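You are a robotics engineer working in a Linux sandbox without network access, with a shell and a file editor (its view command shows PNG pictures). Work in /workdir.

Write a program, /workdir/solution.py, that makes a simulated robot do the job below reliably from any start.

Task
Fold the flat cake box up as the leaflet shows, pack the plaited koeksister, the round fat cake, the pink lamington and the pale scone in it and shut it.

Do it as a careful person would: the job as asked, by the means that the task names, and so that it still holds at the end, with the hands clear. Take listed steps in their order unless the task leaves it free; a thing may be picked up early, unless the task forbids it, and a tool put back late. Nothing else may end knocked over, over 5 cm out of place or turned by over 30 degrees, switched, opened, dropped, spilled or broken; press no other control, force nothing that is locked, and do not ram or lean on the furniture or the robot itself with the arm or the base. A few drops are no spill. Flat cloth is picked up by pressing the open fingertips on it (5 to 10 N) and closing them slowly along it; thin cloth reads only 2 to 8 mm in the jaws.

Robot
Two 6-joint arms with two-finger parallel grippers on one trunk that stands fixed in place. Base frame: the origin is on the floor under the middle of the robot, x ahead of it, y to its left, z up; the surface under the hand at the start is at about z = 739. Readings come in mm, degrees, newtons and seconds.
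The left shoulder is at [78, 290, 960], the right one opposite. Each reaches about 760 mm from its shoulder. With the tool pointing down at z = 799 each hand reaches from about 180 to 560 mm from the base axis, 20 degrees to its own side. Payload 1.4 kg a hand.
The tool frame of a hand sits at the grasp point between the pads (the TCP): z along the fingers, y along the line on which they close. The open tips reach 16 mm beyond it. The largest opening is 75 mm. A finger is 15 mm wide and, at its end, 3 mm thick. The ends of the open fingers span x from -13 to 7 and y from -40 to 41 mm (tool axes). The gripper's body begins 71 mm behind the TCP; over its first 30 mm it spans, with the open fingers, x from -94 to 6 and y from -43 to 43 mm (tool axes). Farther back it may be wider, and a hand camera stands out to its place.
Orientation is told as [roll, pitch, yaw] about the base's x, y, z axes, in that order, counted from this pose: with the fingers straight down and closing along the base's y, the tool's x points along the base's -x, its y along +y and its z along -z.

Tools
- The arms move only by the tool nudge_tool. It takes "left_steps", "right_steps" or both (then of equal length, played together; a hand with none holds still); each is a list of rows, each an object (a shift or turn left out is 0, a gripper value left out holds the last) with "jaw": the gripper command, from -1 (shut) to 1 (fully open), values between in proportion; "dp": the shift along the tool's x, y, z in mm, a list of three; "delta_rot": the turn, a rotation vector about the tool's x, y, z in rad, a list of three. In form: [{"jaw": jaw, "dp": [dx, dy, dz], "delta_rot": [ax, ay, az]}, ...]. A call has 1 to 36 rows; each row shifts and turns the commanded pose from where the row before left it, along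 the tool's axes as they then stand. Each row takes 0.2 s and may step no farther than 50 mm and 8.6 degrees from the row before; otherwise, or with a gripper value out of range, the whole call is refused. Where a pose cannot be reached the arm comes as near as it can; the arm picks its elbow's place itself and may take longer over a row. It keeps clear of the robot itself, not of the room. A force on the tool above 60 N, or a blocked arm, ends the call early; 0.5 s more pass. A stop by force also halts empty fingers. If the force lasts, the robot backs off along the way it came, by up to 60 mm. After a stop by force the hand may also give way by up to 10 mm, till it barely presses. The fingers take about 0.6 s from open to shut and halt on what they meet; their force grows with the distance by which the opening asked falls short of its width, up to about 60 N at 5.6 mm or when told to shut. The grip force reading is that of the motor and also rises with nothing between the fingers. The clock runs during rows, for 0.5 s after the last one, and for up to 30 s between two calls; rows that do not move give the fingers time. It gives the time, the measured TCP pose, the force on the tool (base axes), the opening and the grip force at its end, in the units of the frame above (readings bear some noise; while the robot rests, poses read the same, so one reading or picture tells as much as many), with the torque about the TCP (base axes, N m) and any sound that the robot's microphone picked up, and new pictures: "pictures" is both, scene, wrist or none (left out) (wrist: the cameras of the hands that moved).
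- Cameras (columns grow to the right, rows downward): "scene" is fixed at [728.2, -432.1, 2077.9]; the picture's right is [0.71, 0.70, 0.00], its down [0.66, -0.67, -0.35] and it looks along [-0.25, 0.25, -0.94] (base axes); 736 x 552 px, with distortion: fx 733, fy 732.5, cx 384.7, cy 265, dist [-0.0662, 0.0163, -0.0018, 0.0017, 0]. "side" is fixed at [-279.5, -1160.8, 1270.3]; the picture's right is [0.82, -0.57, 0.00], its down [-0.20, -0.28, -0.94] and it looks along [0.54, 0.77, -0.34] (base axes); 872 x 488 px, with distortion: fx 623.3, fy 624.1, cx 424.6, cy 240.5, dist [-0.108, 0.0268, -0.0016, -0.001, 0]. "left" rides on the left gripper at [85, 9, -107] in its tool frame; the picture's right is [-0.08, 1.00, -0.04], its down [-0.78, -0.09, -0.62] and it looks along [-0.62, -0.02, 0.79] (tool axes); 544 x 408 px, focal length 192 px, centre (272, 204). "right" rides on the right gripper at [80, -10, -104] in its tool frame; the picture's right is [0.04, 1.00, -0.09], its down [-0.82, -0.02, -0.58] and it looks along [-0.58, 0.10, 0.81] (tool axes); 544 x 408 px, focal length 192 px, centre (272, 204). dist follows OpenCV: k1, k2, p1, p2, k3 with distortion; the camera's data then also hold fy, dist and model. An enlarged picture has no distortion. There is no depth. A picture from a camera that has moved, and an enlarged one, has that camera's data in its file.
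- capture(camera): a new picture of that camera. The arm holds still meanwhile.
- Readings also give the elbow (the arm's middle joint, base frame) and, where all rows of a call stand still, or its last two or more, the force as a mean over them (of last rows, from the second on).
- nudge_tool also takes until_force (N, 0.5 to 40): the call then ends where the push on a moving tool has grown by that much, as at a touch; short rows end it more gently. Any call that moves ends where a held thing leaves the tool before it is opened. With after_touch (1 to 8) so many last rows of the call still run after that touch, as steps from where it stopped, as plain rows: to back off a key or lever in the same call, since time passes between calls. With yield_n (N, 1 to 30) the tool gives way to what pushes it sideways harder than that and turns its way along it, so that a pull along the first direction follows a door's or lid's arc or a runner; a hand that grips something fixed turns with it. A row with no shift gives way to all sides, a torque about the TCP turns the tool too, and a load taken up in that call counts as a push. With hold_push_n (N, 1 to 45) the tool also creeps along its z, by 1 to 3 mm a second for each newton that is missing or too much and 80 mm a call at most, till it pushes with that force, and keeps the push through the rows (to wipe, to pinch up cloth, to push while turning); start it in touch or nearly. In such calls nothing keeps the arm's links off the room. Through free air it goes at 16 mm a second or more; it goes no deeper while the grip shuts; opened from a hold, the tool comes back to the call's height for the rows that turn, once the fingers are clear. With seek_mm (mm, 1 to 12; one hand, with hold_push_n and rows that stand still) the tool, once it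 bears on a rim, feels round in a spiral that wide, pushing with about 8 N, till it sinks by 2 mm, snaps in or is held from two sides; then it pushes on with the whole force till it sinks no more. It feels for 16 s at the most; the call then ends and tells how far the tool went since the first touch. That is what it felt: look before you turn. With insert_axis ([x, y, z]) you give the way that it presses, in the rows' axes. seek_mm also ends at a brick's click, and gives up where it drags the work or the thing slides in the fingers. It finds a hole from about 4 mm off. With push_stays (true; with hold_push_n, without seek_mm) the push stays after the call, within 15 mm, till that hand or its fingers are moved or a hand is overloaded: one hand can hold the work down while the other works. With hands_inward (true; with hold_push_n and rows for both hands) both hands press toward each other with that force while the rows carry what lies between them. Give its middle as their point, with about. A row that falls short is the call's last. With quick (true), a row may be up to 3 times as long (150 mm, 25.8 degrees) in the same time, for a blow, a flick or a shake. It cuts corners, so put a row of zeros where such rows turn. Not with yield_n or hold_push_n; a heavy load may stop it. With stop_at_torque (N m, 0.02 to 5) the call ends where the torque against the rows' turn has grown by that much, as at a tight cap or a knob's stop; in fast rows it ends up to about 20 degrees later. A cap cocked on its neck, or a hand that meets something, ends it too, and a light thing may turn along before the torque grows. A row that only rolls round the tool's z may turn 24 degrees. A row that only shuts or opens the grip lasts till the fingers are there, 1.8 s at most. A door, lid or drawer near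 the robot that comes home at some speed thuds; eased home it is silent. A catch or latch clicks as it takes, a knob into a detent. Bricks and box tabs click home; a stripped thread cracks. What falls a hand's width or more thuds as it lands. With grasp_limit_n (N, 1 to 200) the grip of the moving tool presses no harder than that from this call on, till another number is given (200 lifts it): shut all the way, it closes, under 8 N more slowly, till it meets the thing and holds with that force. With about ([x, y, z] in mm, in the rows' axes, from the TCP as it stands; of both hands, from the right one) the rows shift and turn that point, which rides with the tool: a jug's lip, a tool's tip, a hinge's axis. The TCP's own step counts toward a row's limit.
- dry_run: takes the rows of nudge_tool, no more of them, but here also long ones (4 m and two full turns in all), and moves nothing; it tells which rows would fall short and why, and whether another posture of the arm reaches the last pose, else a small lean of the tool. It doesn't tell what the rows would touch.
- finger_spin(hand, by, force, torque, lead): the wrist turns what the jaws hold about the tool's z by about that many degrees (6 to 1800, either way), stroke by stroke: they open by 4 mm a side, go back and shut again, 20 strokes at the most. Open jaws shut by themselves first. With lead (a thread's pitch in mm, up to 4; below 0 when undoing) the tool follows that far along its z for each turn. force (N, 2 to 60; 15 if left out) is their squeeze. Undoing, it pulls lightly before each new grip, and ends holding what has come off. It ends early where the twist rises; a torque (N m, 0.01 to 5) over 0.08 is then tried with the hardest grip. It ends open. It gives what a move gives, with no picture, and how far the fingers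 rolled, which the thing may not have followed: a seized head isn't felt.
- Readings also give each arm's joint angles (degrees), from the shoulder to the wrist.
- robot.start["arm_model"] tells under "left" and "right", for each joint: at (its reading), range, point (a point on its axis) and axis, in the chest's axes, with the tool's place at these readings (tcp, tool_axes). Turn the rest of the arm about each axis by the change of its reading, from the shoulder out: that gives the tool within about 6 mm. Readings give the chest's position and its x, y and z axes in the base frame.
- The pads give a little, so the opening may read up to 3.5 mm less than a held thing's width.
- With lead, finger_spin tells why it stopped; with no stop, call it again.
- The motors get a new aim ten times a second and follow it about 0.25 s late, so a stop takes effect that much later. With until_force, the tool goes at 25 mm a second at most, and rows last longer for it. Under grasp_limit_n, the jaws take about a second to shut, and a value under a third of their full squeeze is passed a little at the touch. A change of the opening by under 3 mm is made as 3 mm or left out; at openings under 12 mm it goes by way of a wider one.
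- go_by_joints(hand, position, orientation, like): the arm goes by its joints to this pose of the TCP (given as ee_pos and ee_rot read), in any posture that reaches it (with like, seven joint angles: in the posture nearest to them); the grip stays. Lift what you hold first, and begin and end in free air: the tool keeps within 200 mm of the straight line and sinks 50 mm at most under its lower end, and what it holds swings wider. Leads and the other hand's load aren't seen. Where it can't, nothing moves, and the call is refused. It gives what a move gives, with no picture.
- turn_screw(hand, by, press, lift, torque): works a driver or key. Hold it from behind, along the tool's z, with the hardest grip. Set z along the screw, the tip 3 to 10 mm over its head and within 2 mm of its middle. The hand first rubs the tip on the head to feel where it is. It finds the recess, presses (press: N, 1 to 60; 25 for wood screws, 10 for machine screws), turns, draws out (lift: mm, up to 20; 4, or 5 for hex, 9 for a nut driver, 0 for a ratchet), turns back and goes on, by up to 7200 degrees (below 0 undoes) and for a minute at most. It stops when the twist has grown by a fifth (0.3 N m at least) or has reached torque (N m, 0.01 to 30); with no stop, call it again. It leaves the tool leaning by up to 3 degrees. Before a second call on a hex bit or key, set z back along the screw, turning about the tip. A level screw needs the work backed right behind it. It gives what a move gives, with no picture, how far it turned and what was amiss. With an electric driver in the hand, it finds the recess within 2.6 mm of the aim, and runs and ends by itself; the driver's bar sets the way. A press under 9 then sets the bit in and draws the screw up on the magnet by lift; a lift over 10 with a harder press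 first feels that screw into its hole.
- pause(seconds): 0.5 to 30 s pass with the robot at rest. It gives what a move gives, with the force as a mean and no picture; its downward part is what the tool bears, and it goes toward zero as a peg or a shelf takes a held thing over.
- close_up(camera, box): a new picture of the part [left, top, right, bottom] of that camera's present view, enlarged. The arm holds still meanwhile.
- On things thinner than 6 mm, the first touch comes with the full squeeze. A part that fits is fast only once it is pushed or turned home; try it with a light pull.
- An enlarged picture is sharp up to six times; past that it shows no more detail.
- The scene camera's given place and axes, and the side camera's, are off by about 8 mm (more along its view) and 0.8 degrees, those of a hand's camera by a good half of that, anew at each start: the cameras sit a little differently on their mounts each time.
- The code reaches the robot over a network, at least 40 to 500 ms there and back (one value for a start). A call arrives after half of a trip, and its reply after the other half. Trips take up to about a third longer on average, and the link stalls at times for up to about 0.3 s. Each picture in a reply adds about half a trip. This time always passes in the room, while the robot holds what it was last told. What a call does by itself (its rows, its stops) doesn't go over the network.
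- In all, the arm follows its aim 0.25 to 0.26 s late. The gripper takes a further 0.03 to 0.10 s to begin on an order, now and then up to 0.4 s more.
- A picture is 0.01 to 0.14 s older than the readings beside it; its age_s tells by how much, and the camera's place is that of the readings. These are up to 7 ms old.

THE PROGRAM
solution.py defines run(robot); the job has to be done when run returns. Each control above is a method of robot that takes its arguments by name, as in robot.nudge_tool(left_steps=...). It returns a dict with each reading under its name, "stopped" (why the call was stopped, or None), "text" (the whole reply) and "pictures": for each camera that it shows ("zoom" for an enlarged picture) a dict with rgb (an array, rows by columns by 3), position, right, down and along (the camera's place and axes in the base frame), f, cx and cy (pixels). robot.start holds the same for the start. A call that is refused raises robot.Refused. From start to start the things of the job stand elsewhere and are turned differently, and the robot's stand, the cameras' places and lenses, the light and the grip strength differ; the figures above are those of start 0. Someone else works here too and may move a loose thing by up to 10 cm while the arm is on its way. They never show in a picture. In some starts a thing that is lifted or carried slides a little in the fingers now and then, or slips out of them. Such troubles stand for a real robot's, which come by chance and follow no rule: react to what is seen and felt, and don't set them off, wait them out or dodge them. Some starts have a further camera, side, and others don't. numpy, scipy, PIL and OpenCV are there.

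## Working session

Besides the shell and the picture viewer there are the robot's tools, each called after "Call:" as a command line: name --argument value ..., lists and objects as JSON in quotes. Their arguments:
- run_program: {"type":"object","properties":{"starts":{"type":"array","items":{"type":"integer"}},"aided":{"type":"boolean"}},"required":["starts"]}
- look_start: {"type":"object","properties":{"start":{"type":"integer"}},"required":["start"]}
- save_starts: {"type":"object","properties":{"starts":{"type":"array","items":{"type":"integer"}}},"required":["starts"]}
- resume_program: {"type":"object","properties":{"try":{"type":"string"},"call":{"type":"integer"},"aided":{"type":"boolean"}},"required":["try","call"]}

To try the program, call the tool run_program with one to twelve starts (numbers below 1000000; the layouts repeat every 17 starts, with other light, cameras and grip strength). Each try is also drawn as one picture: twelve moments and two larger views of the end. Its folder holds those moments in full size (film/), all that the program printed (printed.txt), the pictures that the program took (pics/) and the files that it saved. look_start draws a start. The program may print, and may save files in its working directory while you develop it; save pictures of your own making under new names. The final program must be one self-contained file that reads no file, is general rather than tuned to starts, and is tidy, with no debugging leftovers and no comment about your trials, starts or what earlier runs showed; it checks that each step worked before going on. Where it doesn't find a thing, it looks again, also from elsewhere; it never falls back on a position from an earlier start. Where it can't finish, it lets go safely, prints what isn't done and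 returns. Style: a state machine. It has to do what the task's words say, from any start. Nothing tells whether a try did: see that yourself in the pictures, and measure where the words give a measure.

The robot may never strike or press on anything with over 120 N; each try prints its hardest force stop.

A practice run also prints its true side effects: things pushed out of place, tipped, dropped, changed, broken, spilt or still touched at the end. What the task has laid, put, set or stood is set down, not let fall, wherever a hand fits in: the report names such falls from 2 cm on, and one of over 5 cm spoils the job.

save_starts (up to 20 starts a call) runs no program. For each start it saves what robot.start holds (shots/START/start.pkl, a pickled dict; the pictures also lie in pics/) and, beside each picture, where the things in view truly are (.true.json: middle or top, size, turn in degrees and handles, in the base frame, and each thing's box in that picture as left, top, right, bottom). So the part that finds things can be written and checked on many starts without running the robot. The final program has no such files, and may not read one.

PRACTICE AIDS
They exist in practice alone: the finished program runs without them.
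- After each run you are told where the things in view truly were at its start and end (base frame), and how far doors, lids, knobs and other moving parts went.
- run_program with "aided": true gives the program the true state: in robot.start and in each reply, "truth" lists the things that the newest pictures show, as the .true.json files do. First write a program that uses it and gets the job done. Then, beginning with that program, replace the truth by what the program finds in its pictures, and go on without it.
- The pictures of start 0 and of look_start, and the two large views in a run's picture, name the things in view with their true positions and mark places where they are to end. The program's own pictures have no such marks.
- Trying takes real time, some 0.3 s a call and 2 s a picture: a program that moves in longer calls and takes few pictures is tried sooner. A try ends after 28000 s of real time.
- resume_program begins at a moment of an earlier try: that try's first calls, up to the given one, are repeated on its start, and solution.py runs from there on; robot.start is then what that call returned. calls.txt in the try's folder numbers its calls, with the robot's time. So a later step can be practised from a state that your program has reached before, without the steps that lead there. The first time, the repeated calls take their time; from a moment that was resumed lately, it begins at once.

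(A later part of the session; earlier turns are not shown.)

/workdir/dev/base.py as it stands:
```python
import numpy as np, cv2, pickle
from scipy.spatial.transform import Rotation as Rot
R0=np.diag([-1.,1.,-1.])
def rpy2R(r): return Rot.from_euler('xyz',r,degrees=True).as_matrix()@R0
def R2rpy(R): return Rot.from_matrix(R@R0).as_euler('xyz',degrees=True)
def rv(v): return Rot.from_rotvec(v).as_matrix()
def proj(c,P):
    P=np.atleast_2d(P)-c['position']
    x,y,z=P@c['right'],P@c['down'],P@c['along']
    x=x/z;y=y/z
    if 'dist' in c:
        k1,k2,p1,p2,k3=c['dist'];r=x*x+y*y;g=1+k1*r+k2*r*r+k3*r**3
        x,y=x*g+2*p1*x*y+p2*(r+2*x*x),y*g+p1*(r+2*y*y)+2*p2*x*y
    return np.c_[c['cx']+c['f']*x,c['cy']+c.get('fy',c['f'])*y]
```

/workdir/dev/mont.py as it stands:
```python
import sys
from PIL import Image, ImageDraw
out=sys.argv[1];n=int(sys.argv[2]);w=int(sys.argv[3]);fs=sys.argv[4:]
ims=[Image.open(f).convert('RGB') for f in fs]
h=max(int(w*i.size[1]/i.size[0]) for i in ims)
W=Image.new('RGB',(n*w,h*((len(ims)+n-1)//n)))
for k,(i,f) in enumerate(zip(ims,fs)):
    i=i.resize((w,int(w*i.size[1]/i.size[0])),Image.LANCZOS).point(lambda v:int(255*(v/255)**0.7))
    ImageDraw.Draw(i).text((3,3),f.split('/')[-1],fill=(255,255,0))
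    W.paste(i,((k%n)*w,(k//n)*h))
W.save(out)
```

View /workdir/pics/m.png

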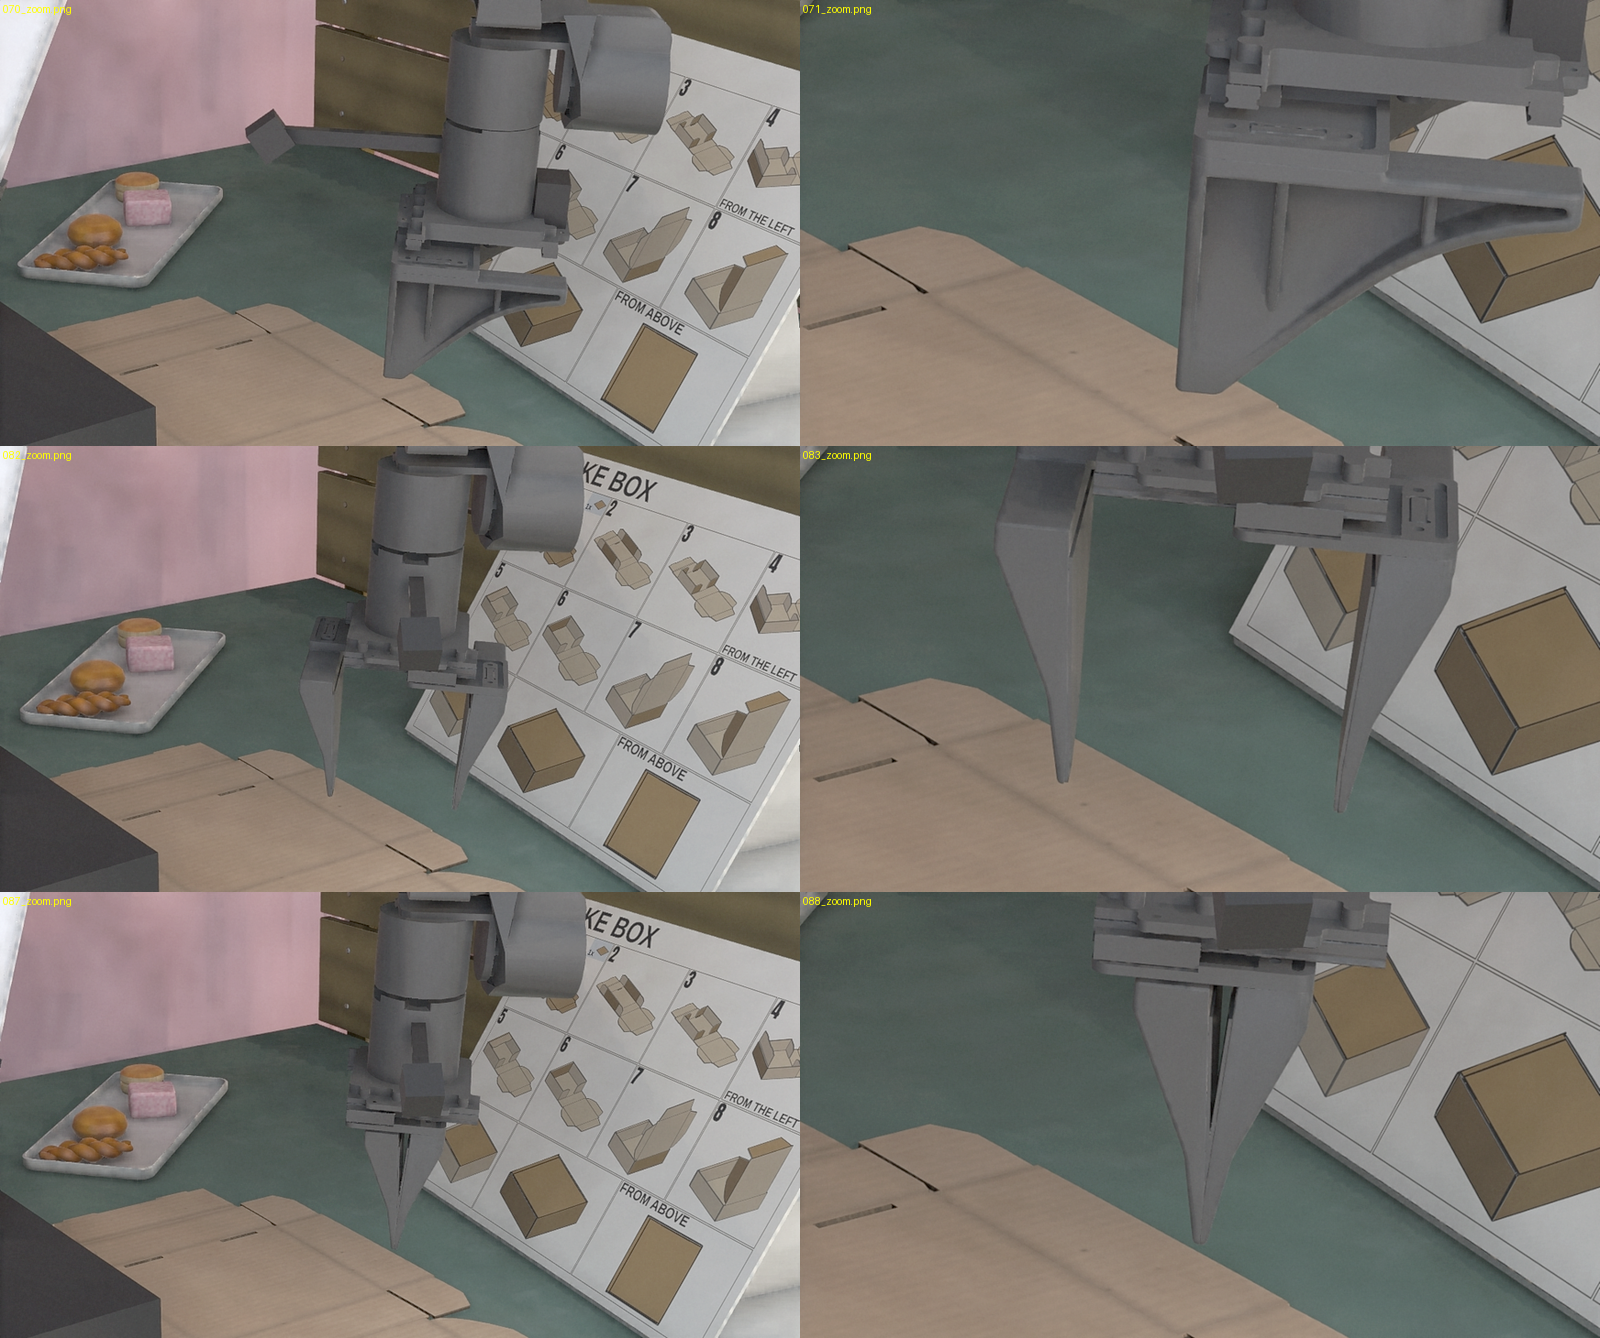

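View /workdir/pics/m2.png

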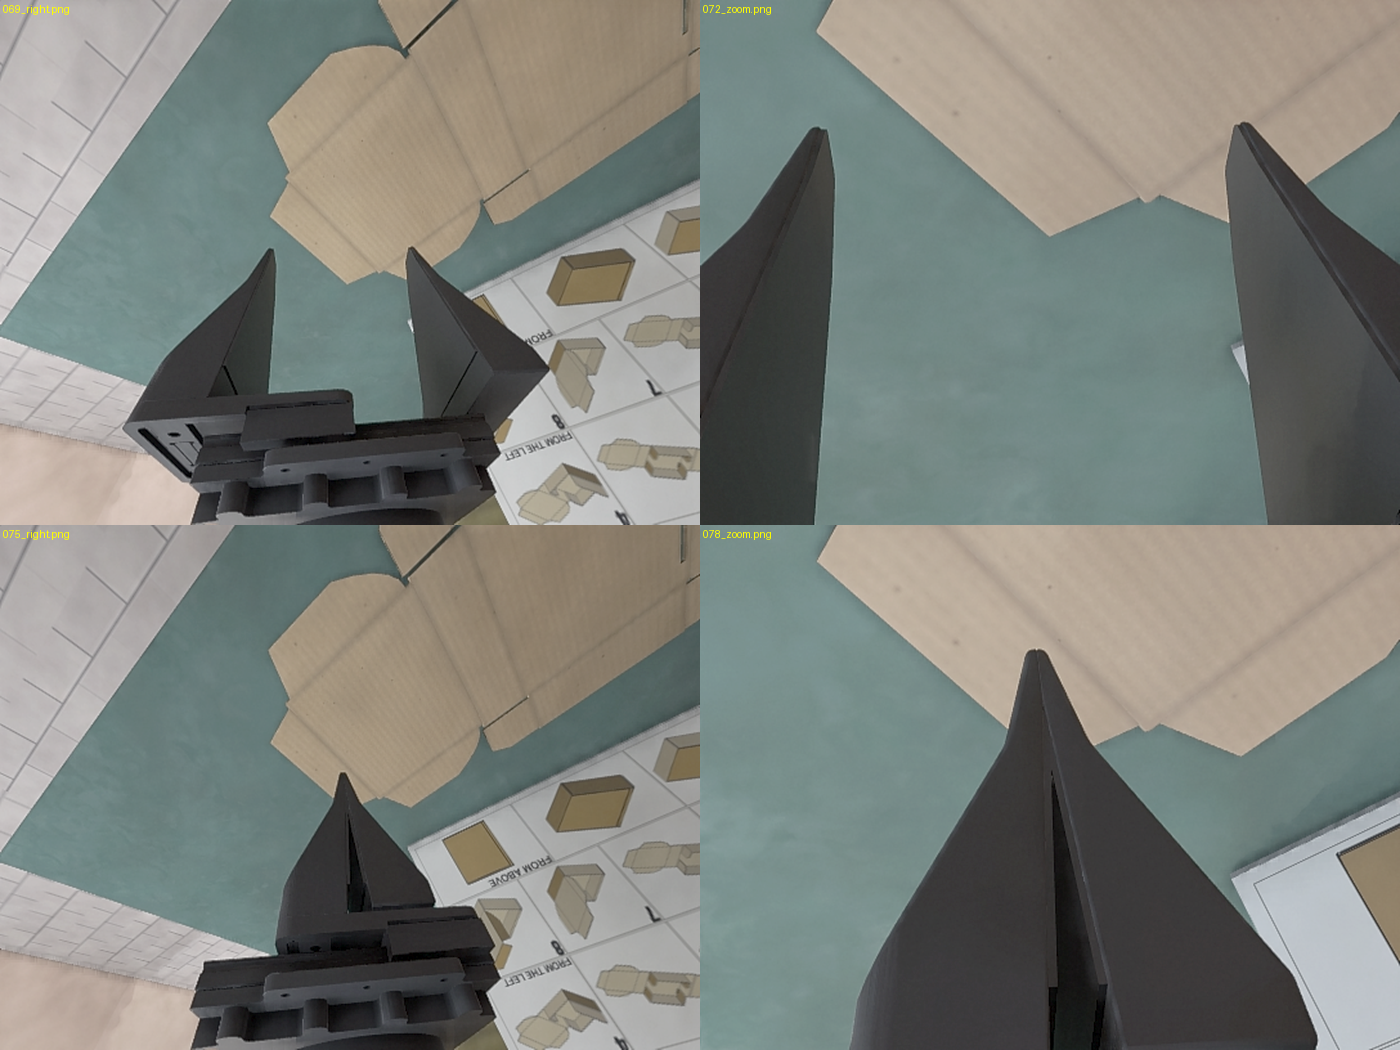

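```bash
cd /workdir
cat > dev/geo.py <<'E'
import json,glob,numpy as np,collections
D=collections.defaultdict(list)
for s in range(17):
    T={}
    for f in glob.glob(f'shots/{s}/pics/*.true.json'):
        for t in json.load(open(f))['things']: T[t['name']]=t
    b=T['flat cake box'];a=np.radians(b['yaw']-180);R=np.array([[np.cos(a),-np.sin(a),0],[np.sin(a),np.cos(a),0],[0,0,1]])
    for n,t in T.items():
        if 'moves' in t:
            for k in('centre','pivot'): D[n[14:],k].append((np.array(t[k])-b['centre'])@R)
            if 'handles' in t: D[n[14:],'h'].append((np.array(t['handles'][0])-b['centre'])@R)
for k in sorted(D): print(k,np.mean(D[k],0).round(1),len(D[k]))
E
python3 dev/geo.py
cat > dev/rect.py <<'E'
import sys;sys.path.insert(0,'dev')
from base import *
import json
from PIL import Image
def load(p):
    c=json.load(open(p+'.json'));c={k:(np.array(v,float) if isinstance(v,list) else v) for k,v in c.items()};c['rgb']=np.array(Image.open(p+'.png').convert('RGB'));return c
if __name__=='__main__':
    a=np.radians(12.6);R=np.array([[np.cos(a),-np.sin(a),0],[np.sin(a),np.cos(a),0],[0,0,1]]);o=np.array([435,-64.4,752.2])
    S=3.2
    v,u=np.meshgrid(np.arange(200,-370,-1/S),np.arange(150,-150,-1/S))
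    P=np.c_[u.ravel(),v.ravel(),0*u.ravel()]@R.T+o
    ims=[]
    for n in('009','010'):
        c=load(f'runs/002_start14/pics/{n}_zoom');q=proj(c,P).reshape(*u.shape,2).astype(np.float32)
        ims.append(cv2.remap(c['rgb'],q[...,0],q[...,1],cv2.INTER_CUBIC))
    im=np.where((v>-60)[...,None],ims[0],ims[1]);im=(255*(im/255)**.6).astype(np.uint8)
    for t in range(-350,201,50):
        x=int((200-t)*S);cv2.line(im,(x,0),(x,12),(255,255,0));cv2.putText(im,str(t),(x,25),0,.4,(255,255,0))
    for t in range(-150,151,50):
        y=int((150-t)*S);cv2.line(im,(0,y),(12,y),(255,255,0));cv2.putText(im,str(t),(14,y),0,.4,(255,255,0))
    Image.fromarray(im).save('pics/m.png')
E
python3 dev/rect.py
```

```text
('back wall', 'centre') [  -0.  -107.2    0. ] 17
('back wall', 'pivot') [  0.  -81.8   0. ] 17
('front wall', 'centre') [  0.2 107.1   0. ] 17
('front wall', 'pivot') [-0.1 81.5  0. ] 17
('inner wall', 'centre') [1.000e-01 1.645e+02 0.000e+00] 16
('inner wall', 'h') [  0.2 181.6   0. ] 16
('inner wall', 'pivot') [  0.2 139.3   0. ] 16
('left back ear', 'centre') [ 112.  -107.2    0. ] 8
('left back ear', 'h') [ 101.7 -129.     0. ] 8
('left back ear', 'pivot') [113.  -78.6   0. ] 8
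('left front ear', 'centre') [112.  107.2   0. ] 14
('left front ear', 'h') [102.  130.1   0. ] 14
('left front ear', 'pivot') [112.8  78.    0. ] 14
('left side', 'centre') [ 1.123e+02 -1.000e-01  0.000e+00] 14
('left side', 'pivot') [86.5 -0.2  0. ] 14
('lid', 'centre') [   0.3 -209.3    0. ] 3
('lid', 'pivot') [   0.2 -132.7    0. ] 3
('right back ear', 'centre') [-112.  -106.8    0. ] 17
('right back ear', 'h') [-107.7 -128.8    0. ] 17
('right back ear', 'pivot') [-112.8  -78.3    0. ] 17
('right front ear', 'centre') [-111.9  107.4    0. ] 17
('right front ear', 'h') [-107.6  130.2    0. ] 17
('right front ear', 'pivot') [-112.7   78.1    0. ] 17
('right lid wing', 'centre') [-101.9 -212.4    0. ] 6
('right lid wing', 'h') [-117.1 -224.2    0. ] 6
('right lid wing', 'pivot') [ -82.1 -209.2    0. ] 6
('right side', 'centre') [-112.    -0.2    0. ] 17
('right side', 'pivot') [-86.3   0.    0. ] 17
('wall top', 'centre') [1.00e-01 1.36e+02 0.00e+00] 17
('wall top', 'pivot') [  0.2 132.5   0. ] 17
```

View /workdir/pics/m.png

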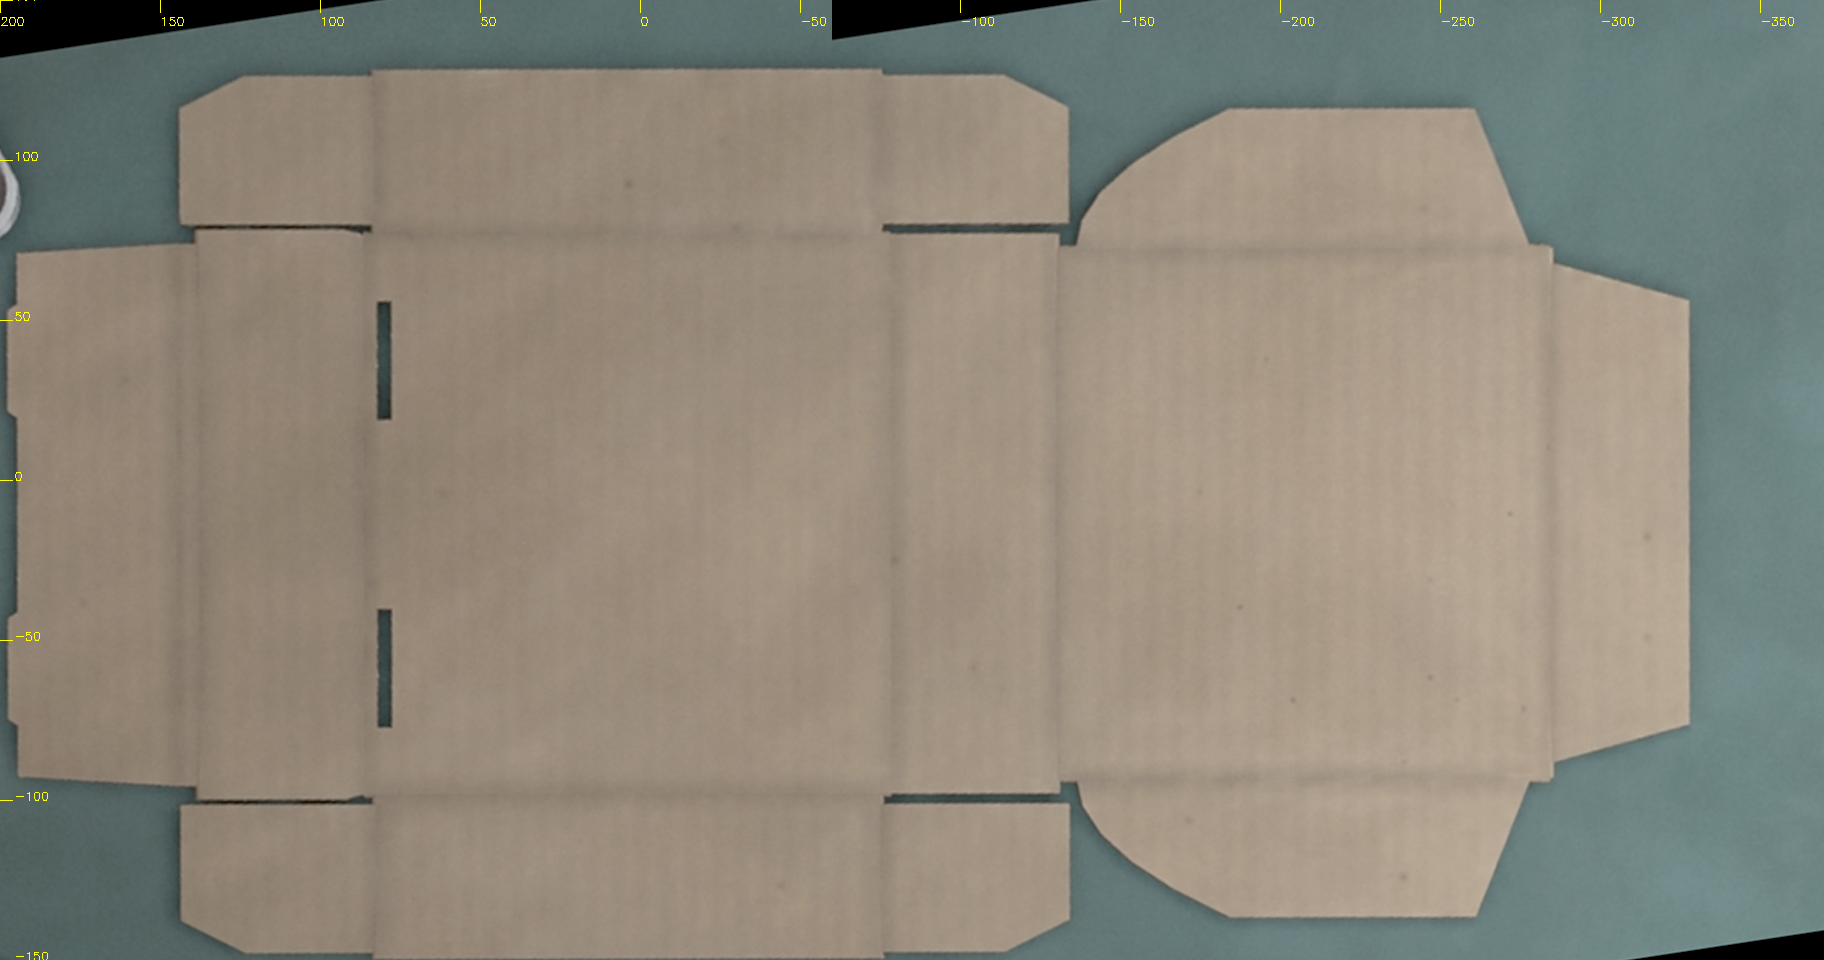

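```bash
cd /workdir; cat > dev/k1_geom.py <<'E'
import itertools

import cv2
import numpy as np
from scipy import ndimage
from scipy.optimize import least_squares
from scipy.spatial.transform import Rotation

# ---------------------------------------------------------------- geometry

X, Y, Z = np.eye(3)
TOOL_DOWN = np.diag([-1.0, 1.0, -1.0])


def unit(v):
    v = np.asarray(v, float)
    return v / (np.linalg.norm(v, axis=-1, keepdims=True) + 1e-12)


def sind(a):
    return np.sin(np.radians(a))


def cosd(a):
    return np.cos(np.radians(a))


def wrap(a):
    return (a + 180.0) % 360.0 - 180.0


def bearing(v):
    return np.degrees(np.arctan2(v[1], v[0]))


def heading(a):
    return np.array([cosd(a), sind(a), 0.0])


def cross(a, b):
    return np.array([a[1] * b[2] - a[2] * b[1], a[2] * b[0] - a[0] * b[2], a[0] * b[1] - a[1] * b[0]])


def rotvec(v):
    return cv2.Rodrigues(np.asarray(v, float))[0]


def turn(axis, degrees):
    return rotvec(np.asarray(axis, float) * np.radians(degrees))


def log_rot(R):
    return Rotation.from_matrix(R).as_rotvec()


def pose(R=np.eye(3), p=(0, 0, 0)):
    T = np.eye(4)
    T[:3, :3], T[:3, 3] = R, p
    return T


def inv(T):
    return pose(T[:3, :3].T, -T[:3, :3].T @ T[:3, 3])


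def apply(T, points):
    return np.asarray(points, float) @ T[:3, :3].T + T[:3, 3]


def about(point, axis, degrees):
    R = turn(axis, degrees)
    return pose(R, np.asarray(point, float) - R @ point)


def shifted(T, by):
    return pose(T[:3, :3], T[:3, 3] + by)


def small_pose(v):
    """Pose from a shift in mm and a rotation vector in degrees."""
    return pose(rotvec(np.radians(v[3:6])), v[:3])


def blend(A, B, s):
    R = A[:3, :3] @ rotvec(s * log_rot(A[:3, :3].T @ B[:3, :3]))
    return pose(R, (1 - s) * A[:3, 3] + s * B[:3, 3])


def gap(A, B):
    """Distance in mm and angle in degrees between two poses."""
    cosine = (np.trace(A[:3, :3].T @ B[:3, :3]) - 1) / 2
    return np.linalg.norm(A[:3, 3] - B[:3, 3]), np.degrees(np.arccos(np.clip(cosine, -1, 1)))


# ---------------------------------------------------------------- arm kinematics

ARM_FOOT = {"left": np.array([60.0, 300.0, 960.0]), "right": np.array([60.0, -300.0, 960.0])}
SHOULDER_OUT, UPPER_ARM, FOREARM, FOREARM_RISE, WRIST, HAND, HAND_OFFSET = 20.0, 264.0, 245.0, 60.0, 74.0, 166.3, 44.0
JOINT_LOW = np.array([-145.0, -88.0, 20.0, -88.0, -88.0, -118.0])
JOINT_HIGH = np.array([145.0, 118.0, 175.0, 88.0, 88.0, 118.0])


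def forward(side, q):
    """Tool pose, joint points and joint axes at the joint angles q."""
    out = heading(q[0])
    normal = cross(Z, out)

    def link(angle):
        return sind(angle) * out + cosd(angle) * Z

    shoulder = ARM_FOOT[side] + SHOULDER_OUT * out
    elbow = shoulder + UPPER_ARM * link(q[1])
    pitch = elbow + FOREARM * link(q[1] + q[2]) + FOREARM_RISE * link(q[1] + q[2] - 90)
    lean = q[1] + q[2] + q[3]
    wrist = pitch + WRIST * link(lean)
    swing = link(lean + 90)
    z = turn(swing, q[4]) @ link(lean)
    x = turn(z, q[5]) @ swing
    T = pose(np.array([x, cross(z, x), z]).T, wrist + HAND * z + HAND_OFFSET * x)
    return T, np.array([ARM_FOOT[side], shoulder, elbow, pitch, wrist, wrist]), np.array([Z, normal, normal, normal, swing, z])


def inverse(side, T):
    """Joint angles for a tool pose, and their least distance from a limit (negative: out of reach)."""
    x, z = T[:3, 0], T[:3, 2]
    wrist = T[:3, 3] - HAND * z - HAND_OFFSET * x - ARM_FOOT[side]
    q0 = bearing(wrist)
    out = heading(q0)
    lean = np.degrees(np.arctan2(z @ out, z[2])) % 360
    along, swing = sind(lean) * out + cosd(lean) * Z, cosd(lean) * out - sind(lean) * Z
    q4 = np.degrees(np.arctan2(cross(along, z) @ swing, along @ z))
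    q5 = np.degrees(np.arctan2(cross(swing, x) @ z, swing @ x))
    pitch = wrist - WRIST * along - SHOULDER_OUT * out
    span, fore = np.linalg.norm(pitch), np.hypot(FOREARM, FOREARM_RISE)
    bend = np.arccos(np.clip((span ** 2 - UPPER_ARM ** 2 - fore ** 2) / (2 * UPPER_ARM * fore), -1, 1))
    q1 = np.degrees(np.arctan2(pitch @ out, pitch[2]) - np.arctan2(fore * np.sin(bend), UPPER_ARM + fore * np.cos(bend)))
    q2 = np.degrees(bend + np.arctan2(FOREARM_RISE, FOREARM))
    q = np.array([q0, q1, q2, wrap(lean - q1 - q2), q4, q5])
    return q, min((q - JOINT_LOW).min(), (JOINT_HIGH - q).min()) - max(0.0, span - UPPER_ARM - fore)

E
cat > dev/t.py <<'E'
exec(open('dev/k1_geom.py').read())
import pickle
for s in range(17):
    d=pickle.load(open(f'shots/{s}/start.pkl','rb'))
    for h in('left','right'):
        m=d['arm_model'][h];a=m['at'];g=1 if h=='right' else -1
        q=np.array([g*a[0],a[1],a[3],a[4],g*(a[5]-90),g*a[6]])
        T=forward(h,q)[0];Tr=pose(Rotation.from_euler('xyz',d[h+'_ee_rot'],degrees=True).as_matrix()@TOOL_DOWN,d[h+'_ee_pos'])
        c=d['pictures'][h];C=inv(Tr)@pose(np.array([c['right'],c['down'],c['along']]).T,c['position'])
        print(s,h[0],d[h+'_ee_pos'],(inv(T)@Tr)[:3,3].round(1),round(gap(T,Tr)[1],2),abs(inverse(h,Tr)[0]-q).max().round(2),C[:3,3].round(0),C[:3,2].round(2),c['f'],c['rgb'].shape[:2],'dist' in c, (d['pictures']['scene']['position'].round(0),d['pictures']['scene']['f'],d['pictures']['scene']['rgb'].shape[:2],'side' in d['pictures']) if h=='left' else '')
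E
python3 dev/t.py
```

```text
0 l [300.8, 144.9, 994.0] [-0.1  0.  -0. ] 0.06 0.05 [  86.    9. -108.] [-0.62 -0.02  0.79] 191.7 (408, 544) False (array([ 728., -432., 2078.]), 733.0, (552, 736), True)
0 r [308.6, -125.5, 949.6] [-0.1 -0.   0. ] 0.05 0.03 [  81.  -10. -105.] [-0.58  0.1   0.81] 191.5 (408, 544) False 
1 l [270.3, 30.8, 962.1] [-0.2 -0.  -0.1] 0.04 0.05 [  81.   14. -105.] [-0.54 -0.03  0.84] 194.0 (408, 544) False (array([ 662., -356., 1803.]), 628.9, (552, 736), True)
1 r [313.3, -239.6, 988.4] [-0.4  0.   0.1] 0.04 0.07 [  81.  -12. -106.] [-0.65  0.    0.76] 192.7 (408, 544) False 
2 l [287.7, 419.0, 955.2] [ 0.1 -0.3  0.1] 0.02 0.06 [  80.   14. -105.] [-0.55 -0.07  0.83] 168.6 (408, 544) False (array([ 292., -503., 1866.]), 616.6, (552, 736), True)
2 r [333.4, -212.1, 956.1] [-0.1 -0.2  0.1] 0.06 0.04 [  81.  -13. -103.] [-0.58  0.1   0.81] 168.8 (408, 544) False 
3 l [266.8, 453.8, 948.1] [ 0.1 -0.2  0.2] 0.07 0.05 [  86.   11. -107.] [-0.61 -0.1   0.78] 185.6 (408, 544) False (array([ 603.,  -59., 1914.]), 482.9, (552, 736), True)
3 r [360.6, -216.2, 950.3] [-0.1  0.1 -0. ] 0.02 0.01 [  84.  -10. -107.] [-0.63  0.02  0.78] 178.2 (408, 544) False 
4 l [276.5, 283.2, 1019.5] [ 0.   0.2 -0.2] 0.03 0.05 [  83.   10. -109.] [-0.67 -0.04  0.74] 168.7 (408, 544) False (array([ 473., -211., 1807.]), 434.8, (552, 736), True)
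4 r [270.9, -36.2, 944.2] [ 0.3 -0.   0.2] 0.03 0.12 [  79.  -14. -106.] [-0.63  0.01  0.77] 179.1 (408, 544) False 
5 l [284.3, 427.8, 996.9] [-0.1 -0.2  0.1] 0.07 0.05 [  84.    6. -107.] [-0.63 -0.08  0.77] 172.3 (408, 544) False (array([ 442., -275., 1876.]), 537.1, (552, 736), True)
5 r [340.1, -198.9, 952.4] [ 0.1 -0.2  0. ] 0.06 0.05 [  80.  -12. -107.] [-0.66  0.12  0.74] 193.2 (408, 544) False 
6 l [306.3, 130.4, 960.6] [-0.   0.1 -0. ] 0.05 0.04 [  81.   11. -105.] [-0.58 -0.05  0.81] 163.9 (408, 544) False (array([ 288., -308., 1835.]), 519.9, (552, 736), True)
6 r [304.1, -136.5, 1012.0] [-0.1  0.1  0. ] 0.06 0.04 [  82.   -9. -107.] [-0.58  0.12  0.81] 191.0 (408, 544) False 
7 l [329.1, 219.5, 975.8] [-0.   0.1 -0. ] 0.02 0.02 [  86.    5. -104.] [-0.68 -0.04  0.74] 156.1 (408, 544) False (array([ 555.,   58., 1847.]), 442.6, (552, 736), True)
7 r [324.1, -81.2, 952.6] [ 0.1  0.1 -0. ] 0.06 0.07 [  86.   -2. -105.] [-0.59  0.06  0.81] 187.7 (408, 544) False 
8 l [276.7, 443.7, 975.9] [-0.1  0.1  0.1] 0.04 0.05 [  79.    7. -105.] [-0.58 -0.02  0.81] 181.8 (408, 544) False (array([ 283., -229., 1922.]), 640.0, (552, 736), True)
8 r [304.2, -137.4, 1011.8] [ 0.3 -0.3 -0.1] 0.06 0.12 [  83.  -12. -107.] [-0.65  0.02  0.76] 187.5 (408, 544) False 
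9 l [261.2, 464.5, 947.0] [-0.1  0.  -0. ] 0.06 0.06 [  78.   14. -104.] [-0.57 -0.02  0.82] 171.0 (408, 544) False (array([  -4.,  349., 2111.]), 665.3, (552, 736), True)
9 r [359.2, -161.4, 947.4] [ 0.  -0.  -0.2] 0.03 0.05 [  84.  -11. -108.] [-0.55  0.06  0.83] 191.4 (408, 544) False 
10 l [305.9, 132.3, 1007.7] [-0.1  0.2  0. ] 0.04 0.04 [  84.   13. -106.] [-0.64 -0.12  0.76] 188.6 (408, 544) False (array([ 230., -438., 1831.]), 499.4, (552, 736), True)
10 r [299.1, -150.1, 987.4] [-0.2  0.1  0.1] 0.05 0.05 [  81.   -4. -105.] [-0.57  0.09  0.81] 196.6 (408, 544) False 
11 l [225.0, 502.6, 952.1] [ 0.2 -0.2  0. ] 0.07 0.07 [  79.   12. -107.] [-0.56 -0.1   0.83] 159.6 (408, 544) False (array([ 728.,  -87., 1826.]), 636.3, (552, 736), True)
11 r [321.3, -92.1, 952.7] [0.  0.1 0. ] 0.06 0.05 [  86.   -5. -105.] [-0.65  0.01  0.76] 165.5 (408, 544) False 
12 l [335.3, 209.9, 990.3] [ 0.1 -0.1  0.1] 0.03 0.02 [  84.    6. -107.] [-0.61 -0.06  0.79] 194.5 (408, 544) False (array([ 290.,  181., 1781.]), 675.2, (552, 736), True)
12 r [322.3, -87.8, 945.0] [ 0.1 -0.1 -0.1] 0.05 0.05 [  84.  -12. -103.] [-0.62  0.07  0.78] 176.3 (408, 544) False 
13 l [312.0, 242.0, 974.0] [-0.  -0.3  0.3] 0.03 0.06 [  84.    2. -108.] [-0.57 -0.03  0.82] 182.6 (408, 544) False (array([ 651., -136., 1796.]), 553.6, (552, 736), True)
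13 r [267.3, -56.7, 993.6] [-0.1 -0.  -0. ] 0.06 0.08 [  84.   -3. -105.] [-0.61  0.05  0.79] 192.1 (408, 544) False 
14 l [291.6, 264.9, 998.9] [-0.3 -0.2  0.1] 0.04 0.05 [  85.   11. -108.] [-0.61 -0.01  0.79] 181.1 (408, 544) False (array([ 255.,  -78., 1813.]), 690.2, (552, 736), True)
14 r [271.3, -23.9, 960.6] [-0.   0.   0.1] 0.04 0.03 [  86.   -5. -106.] [-0.59  0.02  0.81] 156.6 (408, 544) False 
15 l [331.4, 216.5, 959.6] [-0.   0.1  0.1] 0.05 0.07 [  86.   12. -105.] [-0.59 -0.03  0.81] 178.3 (408, 544) False (array([ 210., -198., 1831.]), 507.3, (552, 736), True)
15 r [258.6, -90.3, 1009.3] [-0.3 -0.1  0. ] 0.07 0.07 [  79.  -13. -103.] [-0.57  0.06  0.82] 161.2 (408, 544) False 
16 l [338.3, 205.4, 977.5] [-0.1 -0.2 -0.2] 0.06 0.07 [  88.   13. -105.] [-0.6   0.01  0.8 ] 178.6 (408, 544) False (array([ 148., -383., 1766.]), 555.4, (552, 736), True)
16 r [263.6, -66.8, 997.2] [0. 0. 0.] 0.05 0.04 [  81.   -5. -107.] [-0.63  0.13  0.76] 193.3 (408, 544) False 
```

```bash
cd /workdir; cat > dev/k2_vision.py <<'E'

# ---------------------------------------------------------------- the box

# Box frame: origin on the table under the middle of the bottom, y toward the front wall, x along that wall.
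CARD = 3.0
SIDE_X, WALL_Y, EAR_Y, HEIGHT = 86.5, 81.5, 78.3, 51.0
LID_X, LID_Y, FLAP_Y = 82.3, -132.7, -284.6


def box_panels():
    """Each panel's parent, hinge point, hinge axis and outline in the flat blank."""
    def both(half):
        return half + [(-x, y) for x, y in reversed(half)]

    panels = {
        "bottom": (None, (0, 0), X, both([(SIDE_X, -WALL_Y), (SIDE_X, WALL_Y)])),
        "front": ("bottom", (0, WALL_Y), X, both([(87.5, WALL_Y), (87.5, 132.5)])),
        "top": ("front", (0, 132.5), X, both([(83.5, 132.5), (83.5, 139.3)])),
        "inner": ("top", (0, 139.3), X, both([(83.5, 139.3), (80.3, 188), (64.3, 188), (62.5, 190.8), (31.5, 190.8),
                                              (29.6, 188)])),
        "back": ("bottom", (0, -WALL_Y), -X, both([(86.2, LID_Y), (86.2, -WALL_Y)])),
        "lid": ("back", (0, LID_Y), -X, both([(LID_X, FLAP_Y), (LID_X, LID_Y)])),
        "flap": ("lid", (0, FLAP_Y), -X, both([(65.5, -326.5), (77, FLAP_Y)])),
    }
    halves = {
        "side": ("bottom", (SIDE_X, 0), -Y, [(SIDE_X, -EAR_Y), (137.2, -EAR_Y), (137.2, EAR_Y), (SIDE_X, EAR_Y)]),
        "front ear": ("side", (0, EAR_Y), X, [(89, EAR_Y), (135.1, EAR_Y), (135.1, 118.2), (125, 137.8), (89, 137.8)]),
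        "back ear": ("side", (0, -EAR_Y), -X, [(89.3, -135.7), (125, -135.7), (135.1, -115.7), (135.1, -EAR_Y),
                                               (89.3, -EAR_Y)]),
        "wing": ("lid", (LID_X, 0), -Y, [(LID_X, -277.2), (124.5, -261), (124.5, -185), (116, -168.6), (107.6, -155.4),
                                         (99, -145.2), (90.4, -139.7), (LID_X, -138)]),
    }
    for name, (parent, point, axis, outline) in halves.items():
        for sign, tag in ((1, "far "), (-1, "near ")):
            panels[tag + name] = (tag + parent if parent == "side" else parent, (sign * point[0], point[1]),
                                  axis * (1, sign, 1), [(sign * x, y) for x, y in outline][::sign])
    return {name: (parent, np.array([*point, CARD / 2]), axis, np.array(outline, float))
            for name, (parent, point, axis, outline) in panels.items()}


PANELS = box_panels()
SLOTS = [np.array([(a, 72.8), (a, 77.2), (a + 36, 77.2), (a + 36, 72.8)]) for a in (29.3, -65.3)]


def panel_poses(folds):
    """Where each panel of the flat blank goes in the box frame, for creases folded by these angles."""
    poses = {}
    for name, (parent, point, axis, _) in PANELS.items():
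        poses[name] = poses[parent] if parent else np.eye(4)
        if folds.get(name):
            poses[name] = poses[name] @ about(point, axis, folds[name])
    return poses


def lifted(points, z):
    return np.c_[points, np.broadcast_to(z, len(points))]


def outline_samples(outline, step):
    """Points along an outline that runs counter-clockwise, with their outward normals."""
    points, normals = [], []
    for a, b in zip(outline, np.roll(outline, -1, 0)):
        count = int(np.linalg.norm(b - a) / step)
        for s in (np.arange(count) + 0.5) / max(count, 1):
            points.append(a + s * (b - a))
            normals.append(unit([b[1] - a[1], a[0] - b[0]]))
    return np.array(points), np.array(normals)


def within(outline, points):
    a, b = outline[:, None], np.roll(outline, -1, 0)[:, None]
    spans = (a[..., 1] > points[:, 1]) != (b[..., 1] > points[:, 1])
    x = a[..., 0] + (points[:, 1] - a[..., 1]) * (b[..., 0] - a[..., 0]) / (b[..., 1] - a[..., 1] + 1e-12)
    return (spans & (points[:, 0] < x)).sum(0) % 2 == 1


def blank_rim(step=4.0):
    """Points on the outer edge of the flat blank, with their outward normals."""
    points, normals = map(np.concatenate, zip(*(outline_samples(panel[3], step) for panel in PANELS.values())))
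    free = np.ones(len(points), bool)
    for panel, out in itertools.product(PANELS.values(), (1.0, 4.0, 8.0)):
        free &= ~within(panel[3], points + out * normals)
    return points[free], normals[free]


RIM, RIM_NORMALS = blank_rim()


# ---------------------------------------------------------------- pictures

class View:
    """A picture with its camera model; pose takes camera axes (right, down, along) to the room."""

    def __init__(self, picture):
        self.rgb = np.asarray(picture["rgb"], np.float32)
        self.focal = np.array([picture["f"], picture.get("fy", picture["f"])], float)
        self.centre = np.array([picture["cx"], picture["cy"]], float) - 0.5
        self.distortion = np.array(picture.get("dist", np.zeros(5)), float)
        axes = Rotation.from_matrix(np.array([picture[k] for k in ("right", "down", "along")]).T).as_matrix()
        self.told = pose(axes, picture["position"])
        self.pose = self.told

    def project(self, points, camera=None):
        p = apply(inv(self.pose if camera is None else camera), points)
        depth = np.maximum(p[..., 2], 1.0)
        x, y = p[..., 0] / depth, p[..., 1] / depth
        if self.distortion.any():
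            k1, k2, p1, p2, k3 = self.distortion
            r = np.minimum(x * x + y * y, 1.6)
            gain = 1 + k1 * r + k2 * r ** 2 + k3 * r ** 3
            x, y = x * gain + 2 * p1 * x * y + p2 * (r + 2 * x * x), y * gain + p1 * (r + 2 * y * y) + 2 * p2 * x * y
        return np.stack([x, y], -1) * self.focal + self.centre

    def rays(self, pixels):
        flat = ((np.asarray(pixels, float) - self.centre) / self.focal).reshape(-1, 1, 2)
        flat = cv2.undistortPoints(flat, np.eye(3), self.distortion).reshape(-1, 2)
        return unit(lifted(flat, 1.0)) @ self.pose[:3, :3].T

    def on_level(self, pixels, z):
        rays = self.rays(pixels)
        return self.pose[:3, 3] + rays * ((z - self.pose[2, 3]) / np.minimum(rays[:, 2:], -1e-3))

    def shows(self, pixels, margin=2):
        size = np.array(self.rgb.shape[1::-1])
        return ((pixels >= margin) & (pixels <= size - 1 - margin)).all(-1)

    def sample(self, pixels, image=None):
        grid = np.clip(pixels, -9, 9999).astype(np.float32)
        grid = grid[None] if grid.ndim == 2 else grid
        values = cv2.remap(self.rgb if image is None else image, grid[..., 0], grid[..., 1], cv2.INTER_LINEAR)
        return values[0] if np.ndim(pixels) == 2 else values


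def chroma(rgb):
    """Redness and blueness against green, whatever the brightness."""
    logs = np.log(np.asarray(rgb, np.float32) + 6.0)
    return np.stack([logs[..., 0] - logs[..., 1], logs[..., 2] - logs[..., 1]], -1)


def plan_view(view, z, low, high, cell):
    """The picture laid onto a level, rows along x and columns along y, and where it has any content."""
    x, y = np.meshgrid(np.arange(low[0], high[0], cell), np.arange(low[1], high[1], cell), indexing="ij")
    pixels = view.project(np.stack([x, y, np.full(x.shape, z)], -1))
    return view.sample(pixels), view.shows(pixels)


def search_blank(view, z):
    """Rough pose of the flat blank on the level z, and how well it matches (1 at best)."""
    cell, half, low = 4.0, 90, np.array([-300.0, -1000.0])
    rgb, shown = plan_view(view, z, low, (1150, 700), cell)
    tint = chroma(cv2.GaussianBlur(rgb, (0, 0), 0.8))
    table = shown & (tint[..., 0] < -0.06)
    card = shown & (tint[..., 0] > 0.02) & (tint[..., 1] < -0.1)
    x, y = np.meshgrid(*[np.arange(-half, half + 1) * cell] * 2, indexing="ij")
    shape = np.any([within(p[3], np.c_[x.ravel(), y.ravel()]) for p in PANELS.values()], 0).reshape(x.shape)
    shape = ndimage.binary_closing(shape)
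    inner = (shape & ~ndimage.binary_erosion(shape, iterations=8)).astype(np.float32)
    outer = (ndimage.binary_dilation(shape, iterations=5) & ~shape).astype(np.float32)
    pattern, signed = inner / inner.sum() - outer / outer.sum(), card.astype(np.float32) - table
    best = (-1.0, None)
    for angle in range(0, 360, 3):
        turned = cv2.warpAffine(pattern, cv2.getRotationMatrix2D((half, half), angle, 1), pattern.shape)
        _, score, _, (column, row) = cv2.minMaxLoc(cv2.matchTemplate(signed, turned, cv2.TM_CCORR))
        if score / 2 > best[0]:
            best = (score / 2, pose(turn(Z, angle), [*(low + cell * (np.array([row, column]) + half)), z]))
    return best[1], best[0]


def rim_matches(view, camera, reach):
    """Where the flat blank's edge shows, near where the camera (posed in the box frame) expects it."""
    facing = ((camera[:2, 3] - RIM) * RIM_NORMALS).sum(1) > 0
    points = lifted(RIM, np.where(facing, 0.0, CARD))
    pixels = view.project(points, camera)
    along = unit(view.project(points + lifted(RIM_NORMALS[:, ::-1] * (-1, 1), 0.0), camera) - pixels)
    normals = along[:, ::-1] * (-1, 1)
    offsets = np.arange(-reach - 4, reach + 4.1, 0.5)
    lines = pixels[:, None] + offsets[:, None] * normals[:, None]
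    rgb, shown = view.sample(lines), view.shows(lines, 1)
    tint = chroma(ndimage.uniform_filter1d(rgb, 5, axis=1))
    card = shown & (tint[..., 0] > 0.0) & (tint[..., 1] < -0.1) & (tint[..., 0] - tint[..., 1] > 0.25)
    table = shown & (tint[..., 0] < -0.06) & (rgb[..., 1] - rgb[..., 0] > 5)
    step = np.where(card[:, :-10] & table[:, 10:], tint[:, :-10, 0] - tint[:, 10:, 0], 0.0)
    slope = -ndimage.gaussian_filter1d(2 * rgb[..., 0] - rgb[..., 1], 1.6, axis=1, order=1)[:, 5:-5]
    best = np.clip(np.argmax(slope * (step > 0.18), 1), 1, slope.shape[1] - 2)
    rows = np.arange(len(points))
    a, b, c = slope[rows, best - 1], slope[rows, best], slope[rows, best + 1]
    good = (step[rows, best] > 0.18) & (b >= a) & (b >= c) & (b > 1)
    found = offsets[best + 5] + 0.25 * (a - c) / np.minimum(a - 2 * b + c, -1e-6)
    return points[good], (pixels + found[:, None] * normals)[good], normals[good]


def fit_camera_to_blank(view, camera, reaches=(24, 12, 5, 3)):
    """The camera's pose in the box frame, from a rough one, and the edge points that agree with it."""
    for reach in reaches:
        points, pixels, normals = rim_matches(view, camera, reach)
        if len(points) < 30:
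            return None, None

        def misses(v):
            return np.r_[((view.project(points, camera @ small_pose(v)) - pixels) * normals).sum(1), v / 40]

        fit = least_squares(misses, np.zeros(6), loss="soft_l1" if reach > 6 else "cauchy", f_scale=reach / 6)
        camera = camera @ small_pose(fit.x)
    good = np.abs(fit.fun[:-6]) < 1.2
    return camera, (points[good], pixels[good], normals[good])

E
cat > dev/off.py <<'E'
import glob,json,pickle,time,sys,os
for _f in sorted(glob.glob('/workdir/dev/k[0-9]*_*.py')): exec(compile(open(_f).read(),_f,'exec'))
from PIL import Image
np.set_printoptions(suppress=True,linewidth=170,precision=2)
def loadpic(p):
    c=json.load(open(p+'.json'));c['rgb']=np.array(Image.open(p+'.png').convert('RGB'));return c
def truth(s):
    T={}
    for f in glob.glob(f'/workdir/shots/{s}/pics/*.true.json'):
        for t in json.load(open(f))['things']: T[t['name']]=t
    return T
def start(s): return pickle.load(open(f'/workdir/shots/{s}/start.pkl','rb'))
def montage(ims,n,w,out='/workdir/pics/m.png',g=0.75):
    ims=[cv2.resize(np.clip(i,0,255).astype(np.uint8),(w,int(w*i.shape[0]/i.shape[1])),interpolation=cv2.INTER_AREA) for i in ims]
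    h=max(i.shape[0] for i in ims);W=np.zeros((h*((len(ims)+n-1)//n),n*w,3),np.uint8)
    for k,i in enumerate(ims): W[(k//n)*h:(k//n)*h+i.shape[0],(k%n)*w:(k%n+1)*w]=i
    Image.fromarray((255*(W/255)**g).astype(np.uint8)).save(out)
E
cat > dev/t.py <<'E'
exec(open('dev/off.py').read())
for s in range(17):
    d=start(s);v=View(d['pictures']['scene']);t0=time.time()
    B,sc=search_blank(v,742);b=truth(s)['flat cake box']
    C,m=fit_camera_to_blank(v,inv(B)@v.pose,(8,4,3))
    r=((v.project(m[0],C)-m[1])*m[2]).sum(1)
    ins=np.median(v.sample(m[1]-4*m[2]),0);out=np.median(v.sample(m[1]+5*m[2]),0)
    print(s,round(sc,2),B[:2,3]-b['centre'][:2],round(wrap(bearing(B[:3,0])-b['yaw']-180)),len(r),len(RIM),r.std().round(2),(v.pose@inv(C))[:3,3]-b['centre'],ins.round(),chroma(ins),out.round(),chroma(out),round(time.time()-t0,1))
E
python3 dev/t.py
```

```text
0 0.79 [13. -7.] -1 293 370 0.13 [10.   -7.63 -5.06] [134. 112.  97.] [ 0.17 -0.14] [61. 76. 73.] [-0.2  -0.04] 0.2
1 0.79 [-22.  14.] -2 351 370 0.12 [-22.68  14.51  -7.42] [130. 100.  83.] [ 0.25 -0.18] [61. 75. 69.] [-0.19 -0.07] 0.2
2 0.74 [12. 20.] -2 318 370 0.12 [ 6.4  21.66  3.3 ] [152. 134. 101.] [ 0.12 -0.26] [63. 81. 73.] [-0.24 -0.1 ] 0.2
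3 0.73 [7. 4.] 0 279 370 0.11 [ 4.06  4.16 -4.25] [132. 111.  85.] [ 0.16 -0.25] [64. 84. 76.] [-0.26 -0.09] 0.2
4 0.83 [ 16. -16.] -1 345 370 0.12 [ 12.82 -14.26   7.44] [119.  98.  75.] [ 0.18 -0.26] [63. 84. 82.] [-0.26 -0.02] 0.2
5 0.73 [ 0. -2.] 0 295 370 0.11 [-0.4  -4.07  3.35] [163. 143. 106.] [ 0.12 -0.29] [ 86. 118. 106.] [-0.3 -0.1] 0.2
6 0.55 [  1. -19.] 1 193 370 0.09 [ -2.08 -15.43   3.67] [128. 108.  91.] [ 0.16 -0.15] [58. 75. 73.] [-0.23 -0.02] 0.2
7 0.69 [9. 7.] 0 286 370 0.1 [4.9  9.81 2.53] [149. 124.  88.] [ 0.17 -0.32] [59. 73. 66.] [-0.2 -0.1] 0.2
8 0.81 [11.  2.] -1 340 370 0.13 [ 6.62  4.6  12.53] [128. 110.  85.] [ 0.14 -0.25] [61. 82. 75.] [-0.26 -0.08] 0.2
9 0.45 [  1. -17.] 2 199 370 0.13 [  1.55 -18.77   1.36] [161. 120.  80.] [ 0.28 -0.38] [ 84. 100.  85.] [-0.17 -0.15] 0.2
10 0.77 [ 7. -1.] 0 319 370 0.11 [1.38 0.27 8.57] [121. 107.  85.] [ 0.12 -0.22] [53. 71. 71.] [-0.26  0.  ] 0.2
11 0.66 [-3. 28.] 0 222 370 0.12 [-3.13 28.29  0.64] [129. 115.  86.] [ 0.11 -0.27] [47. 70. 64.] [-0.37 -0.08] 0.2
12 0.68 [ 9. 15.] -2 270 370 0.13 [ 8.94 11.39  0.34] [133.  99.  80.] [ 0.28 -0.2 ] [62. 85. 71.] [-0.29 -0.17] 0.2
13 0.85 [  2. -11.] -1 81 370 0.14 [ -1.16 -10.1   -4.9 ] [117. 109.  87.] [ 0.08 -0.21] [46. 78. 64.] [-0.47 -0.18] 0.2
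14 0.62 [-7. -4.] -1 293 370 0.13 [-13.94   0.37  14.89] [154. 134. 109.] [ 0.13 -0.19] [64. 88. 86.] [-0.3  -0.02] 0.2
15 0.66 [  9. -12.] 0 268 370 0.13 [ 5.64 -8.18 -2.58] [172. 137.  95.] [ 0.22 -0.34] [74. 91. 76.] [-0.19 -0.16] 0.2
16 0.78 [ -1. -11.] 1 319 370 0.12 [  2.33 -10.95 -10.33] [186. 150. 125.] [ 0.21 -0.17] [ 76. 100. 102.] [-0.26  0.02] 0.2
```

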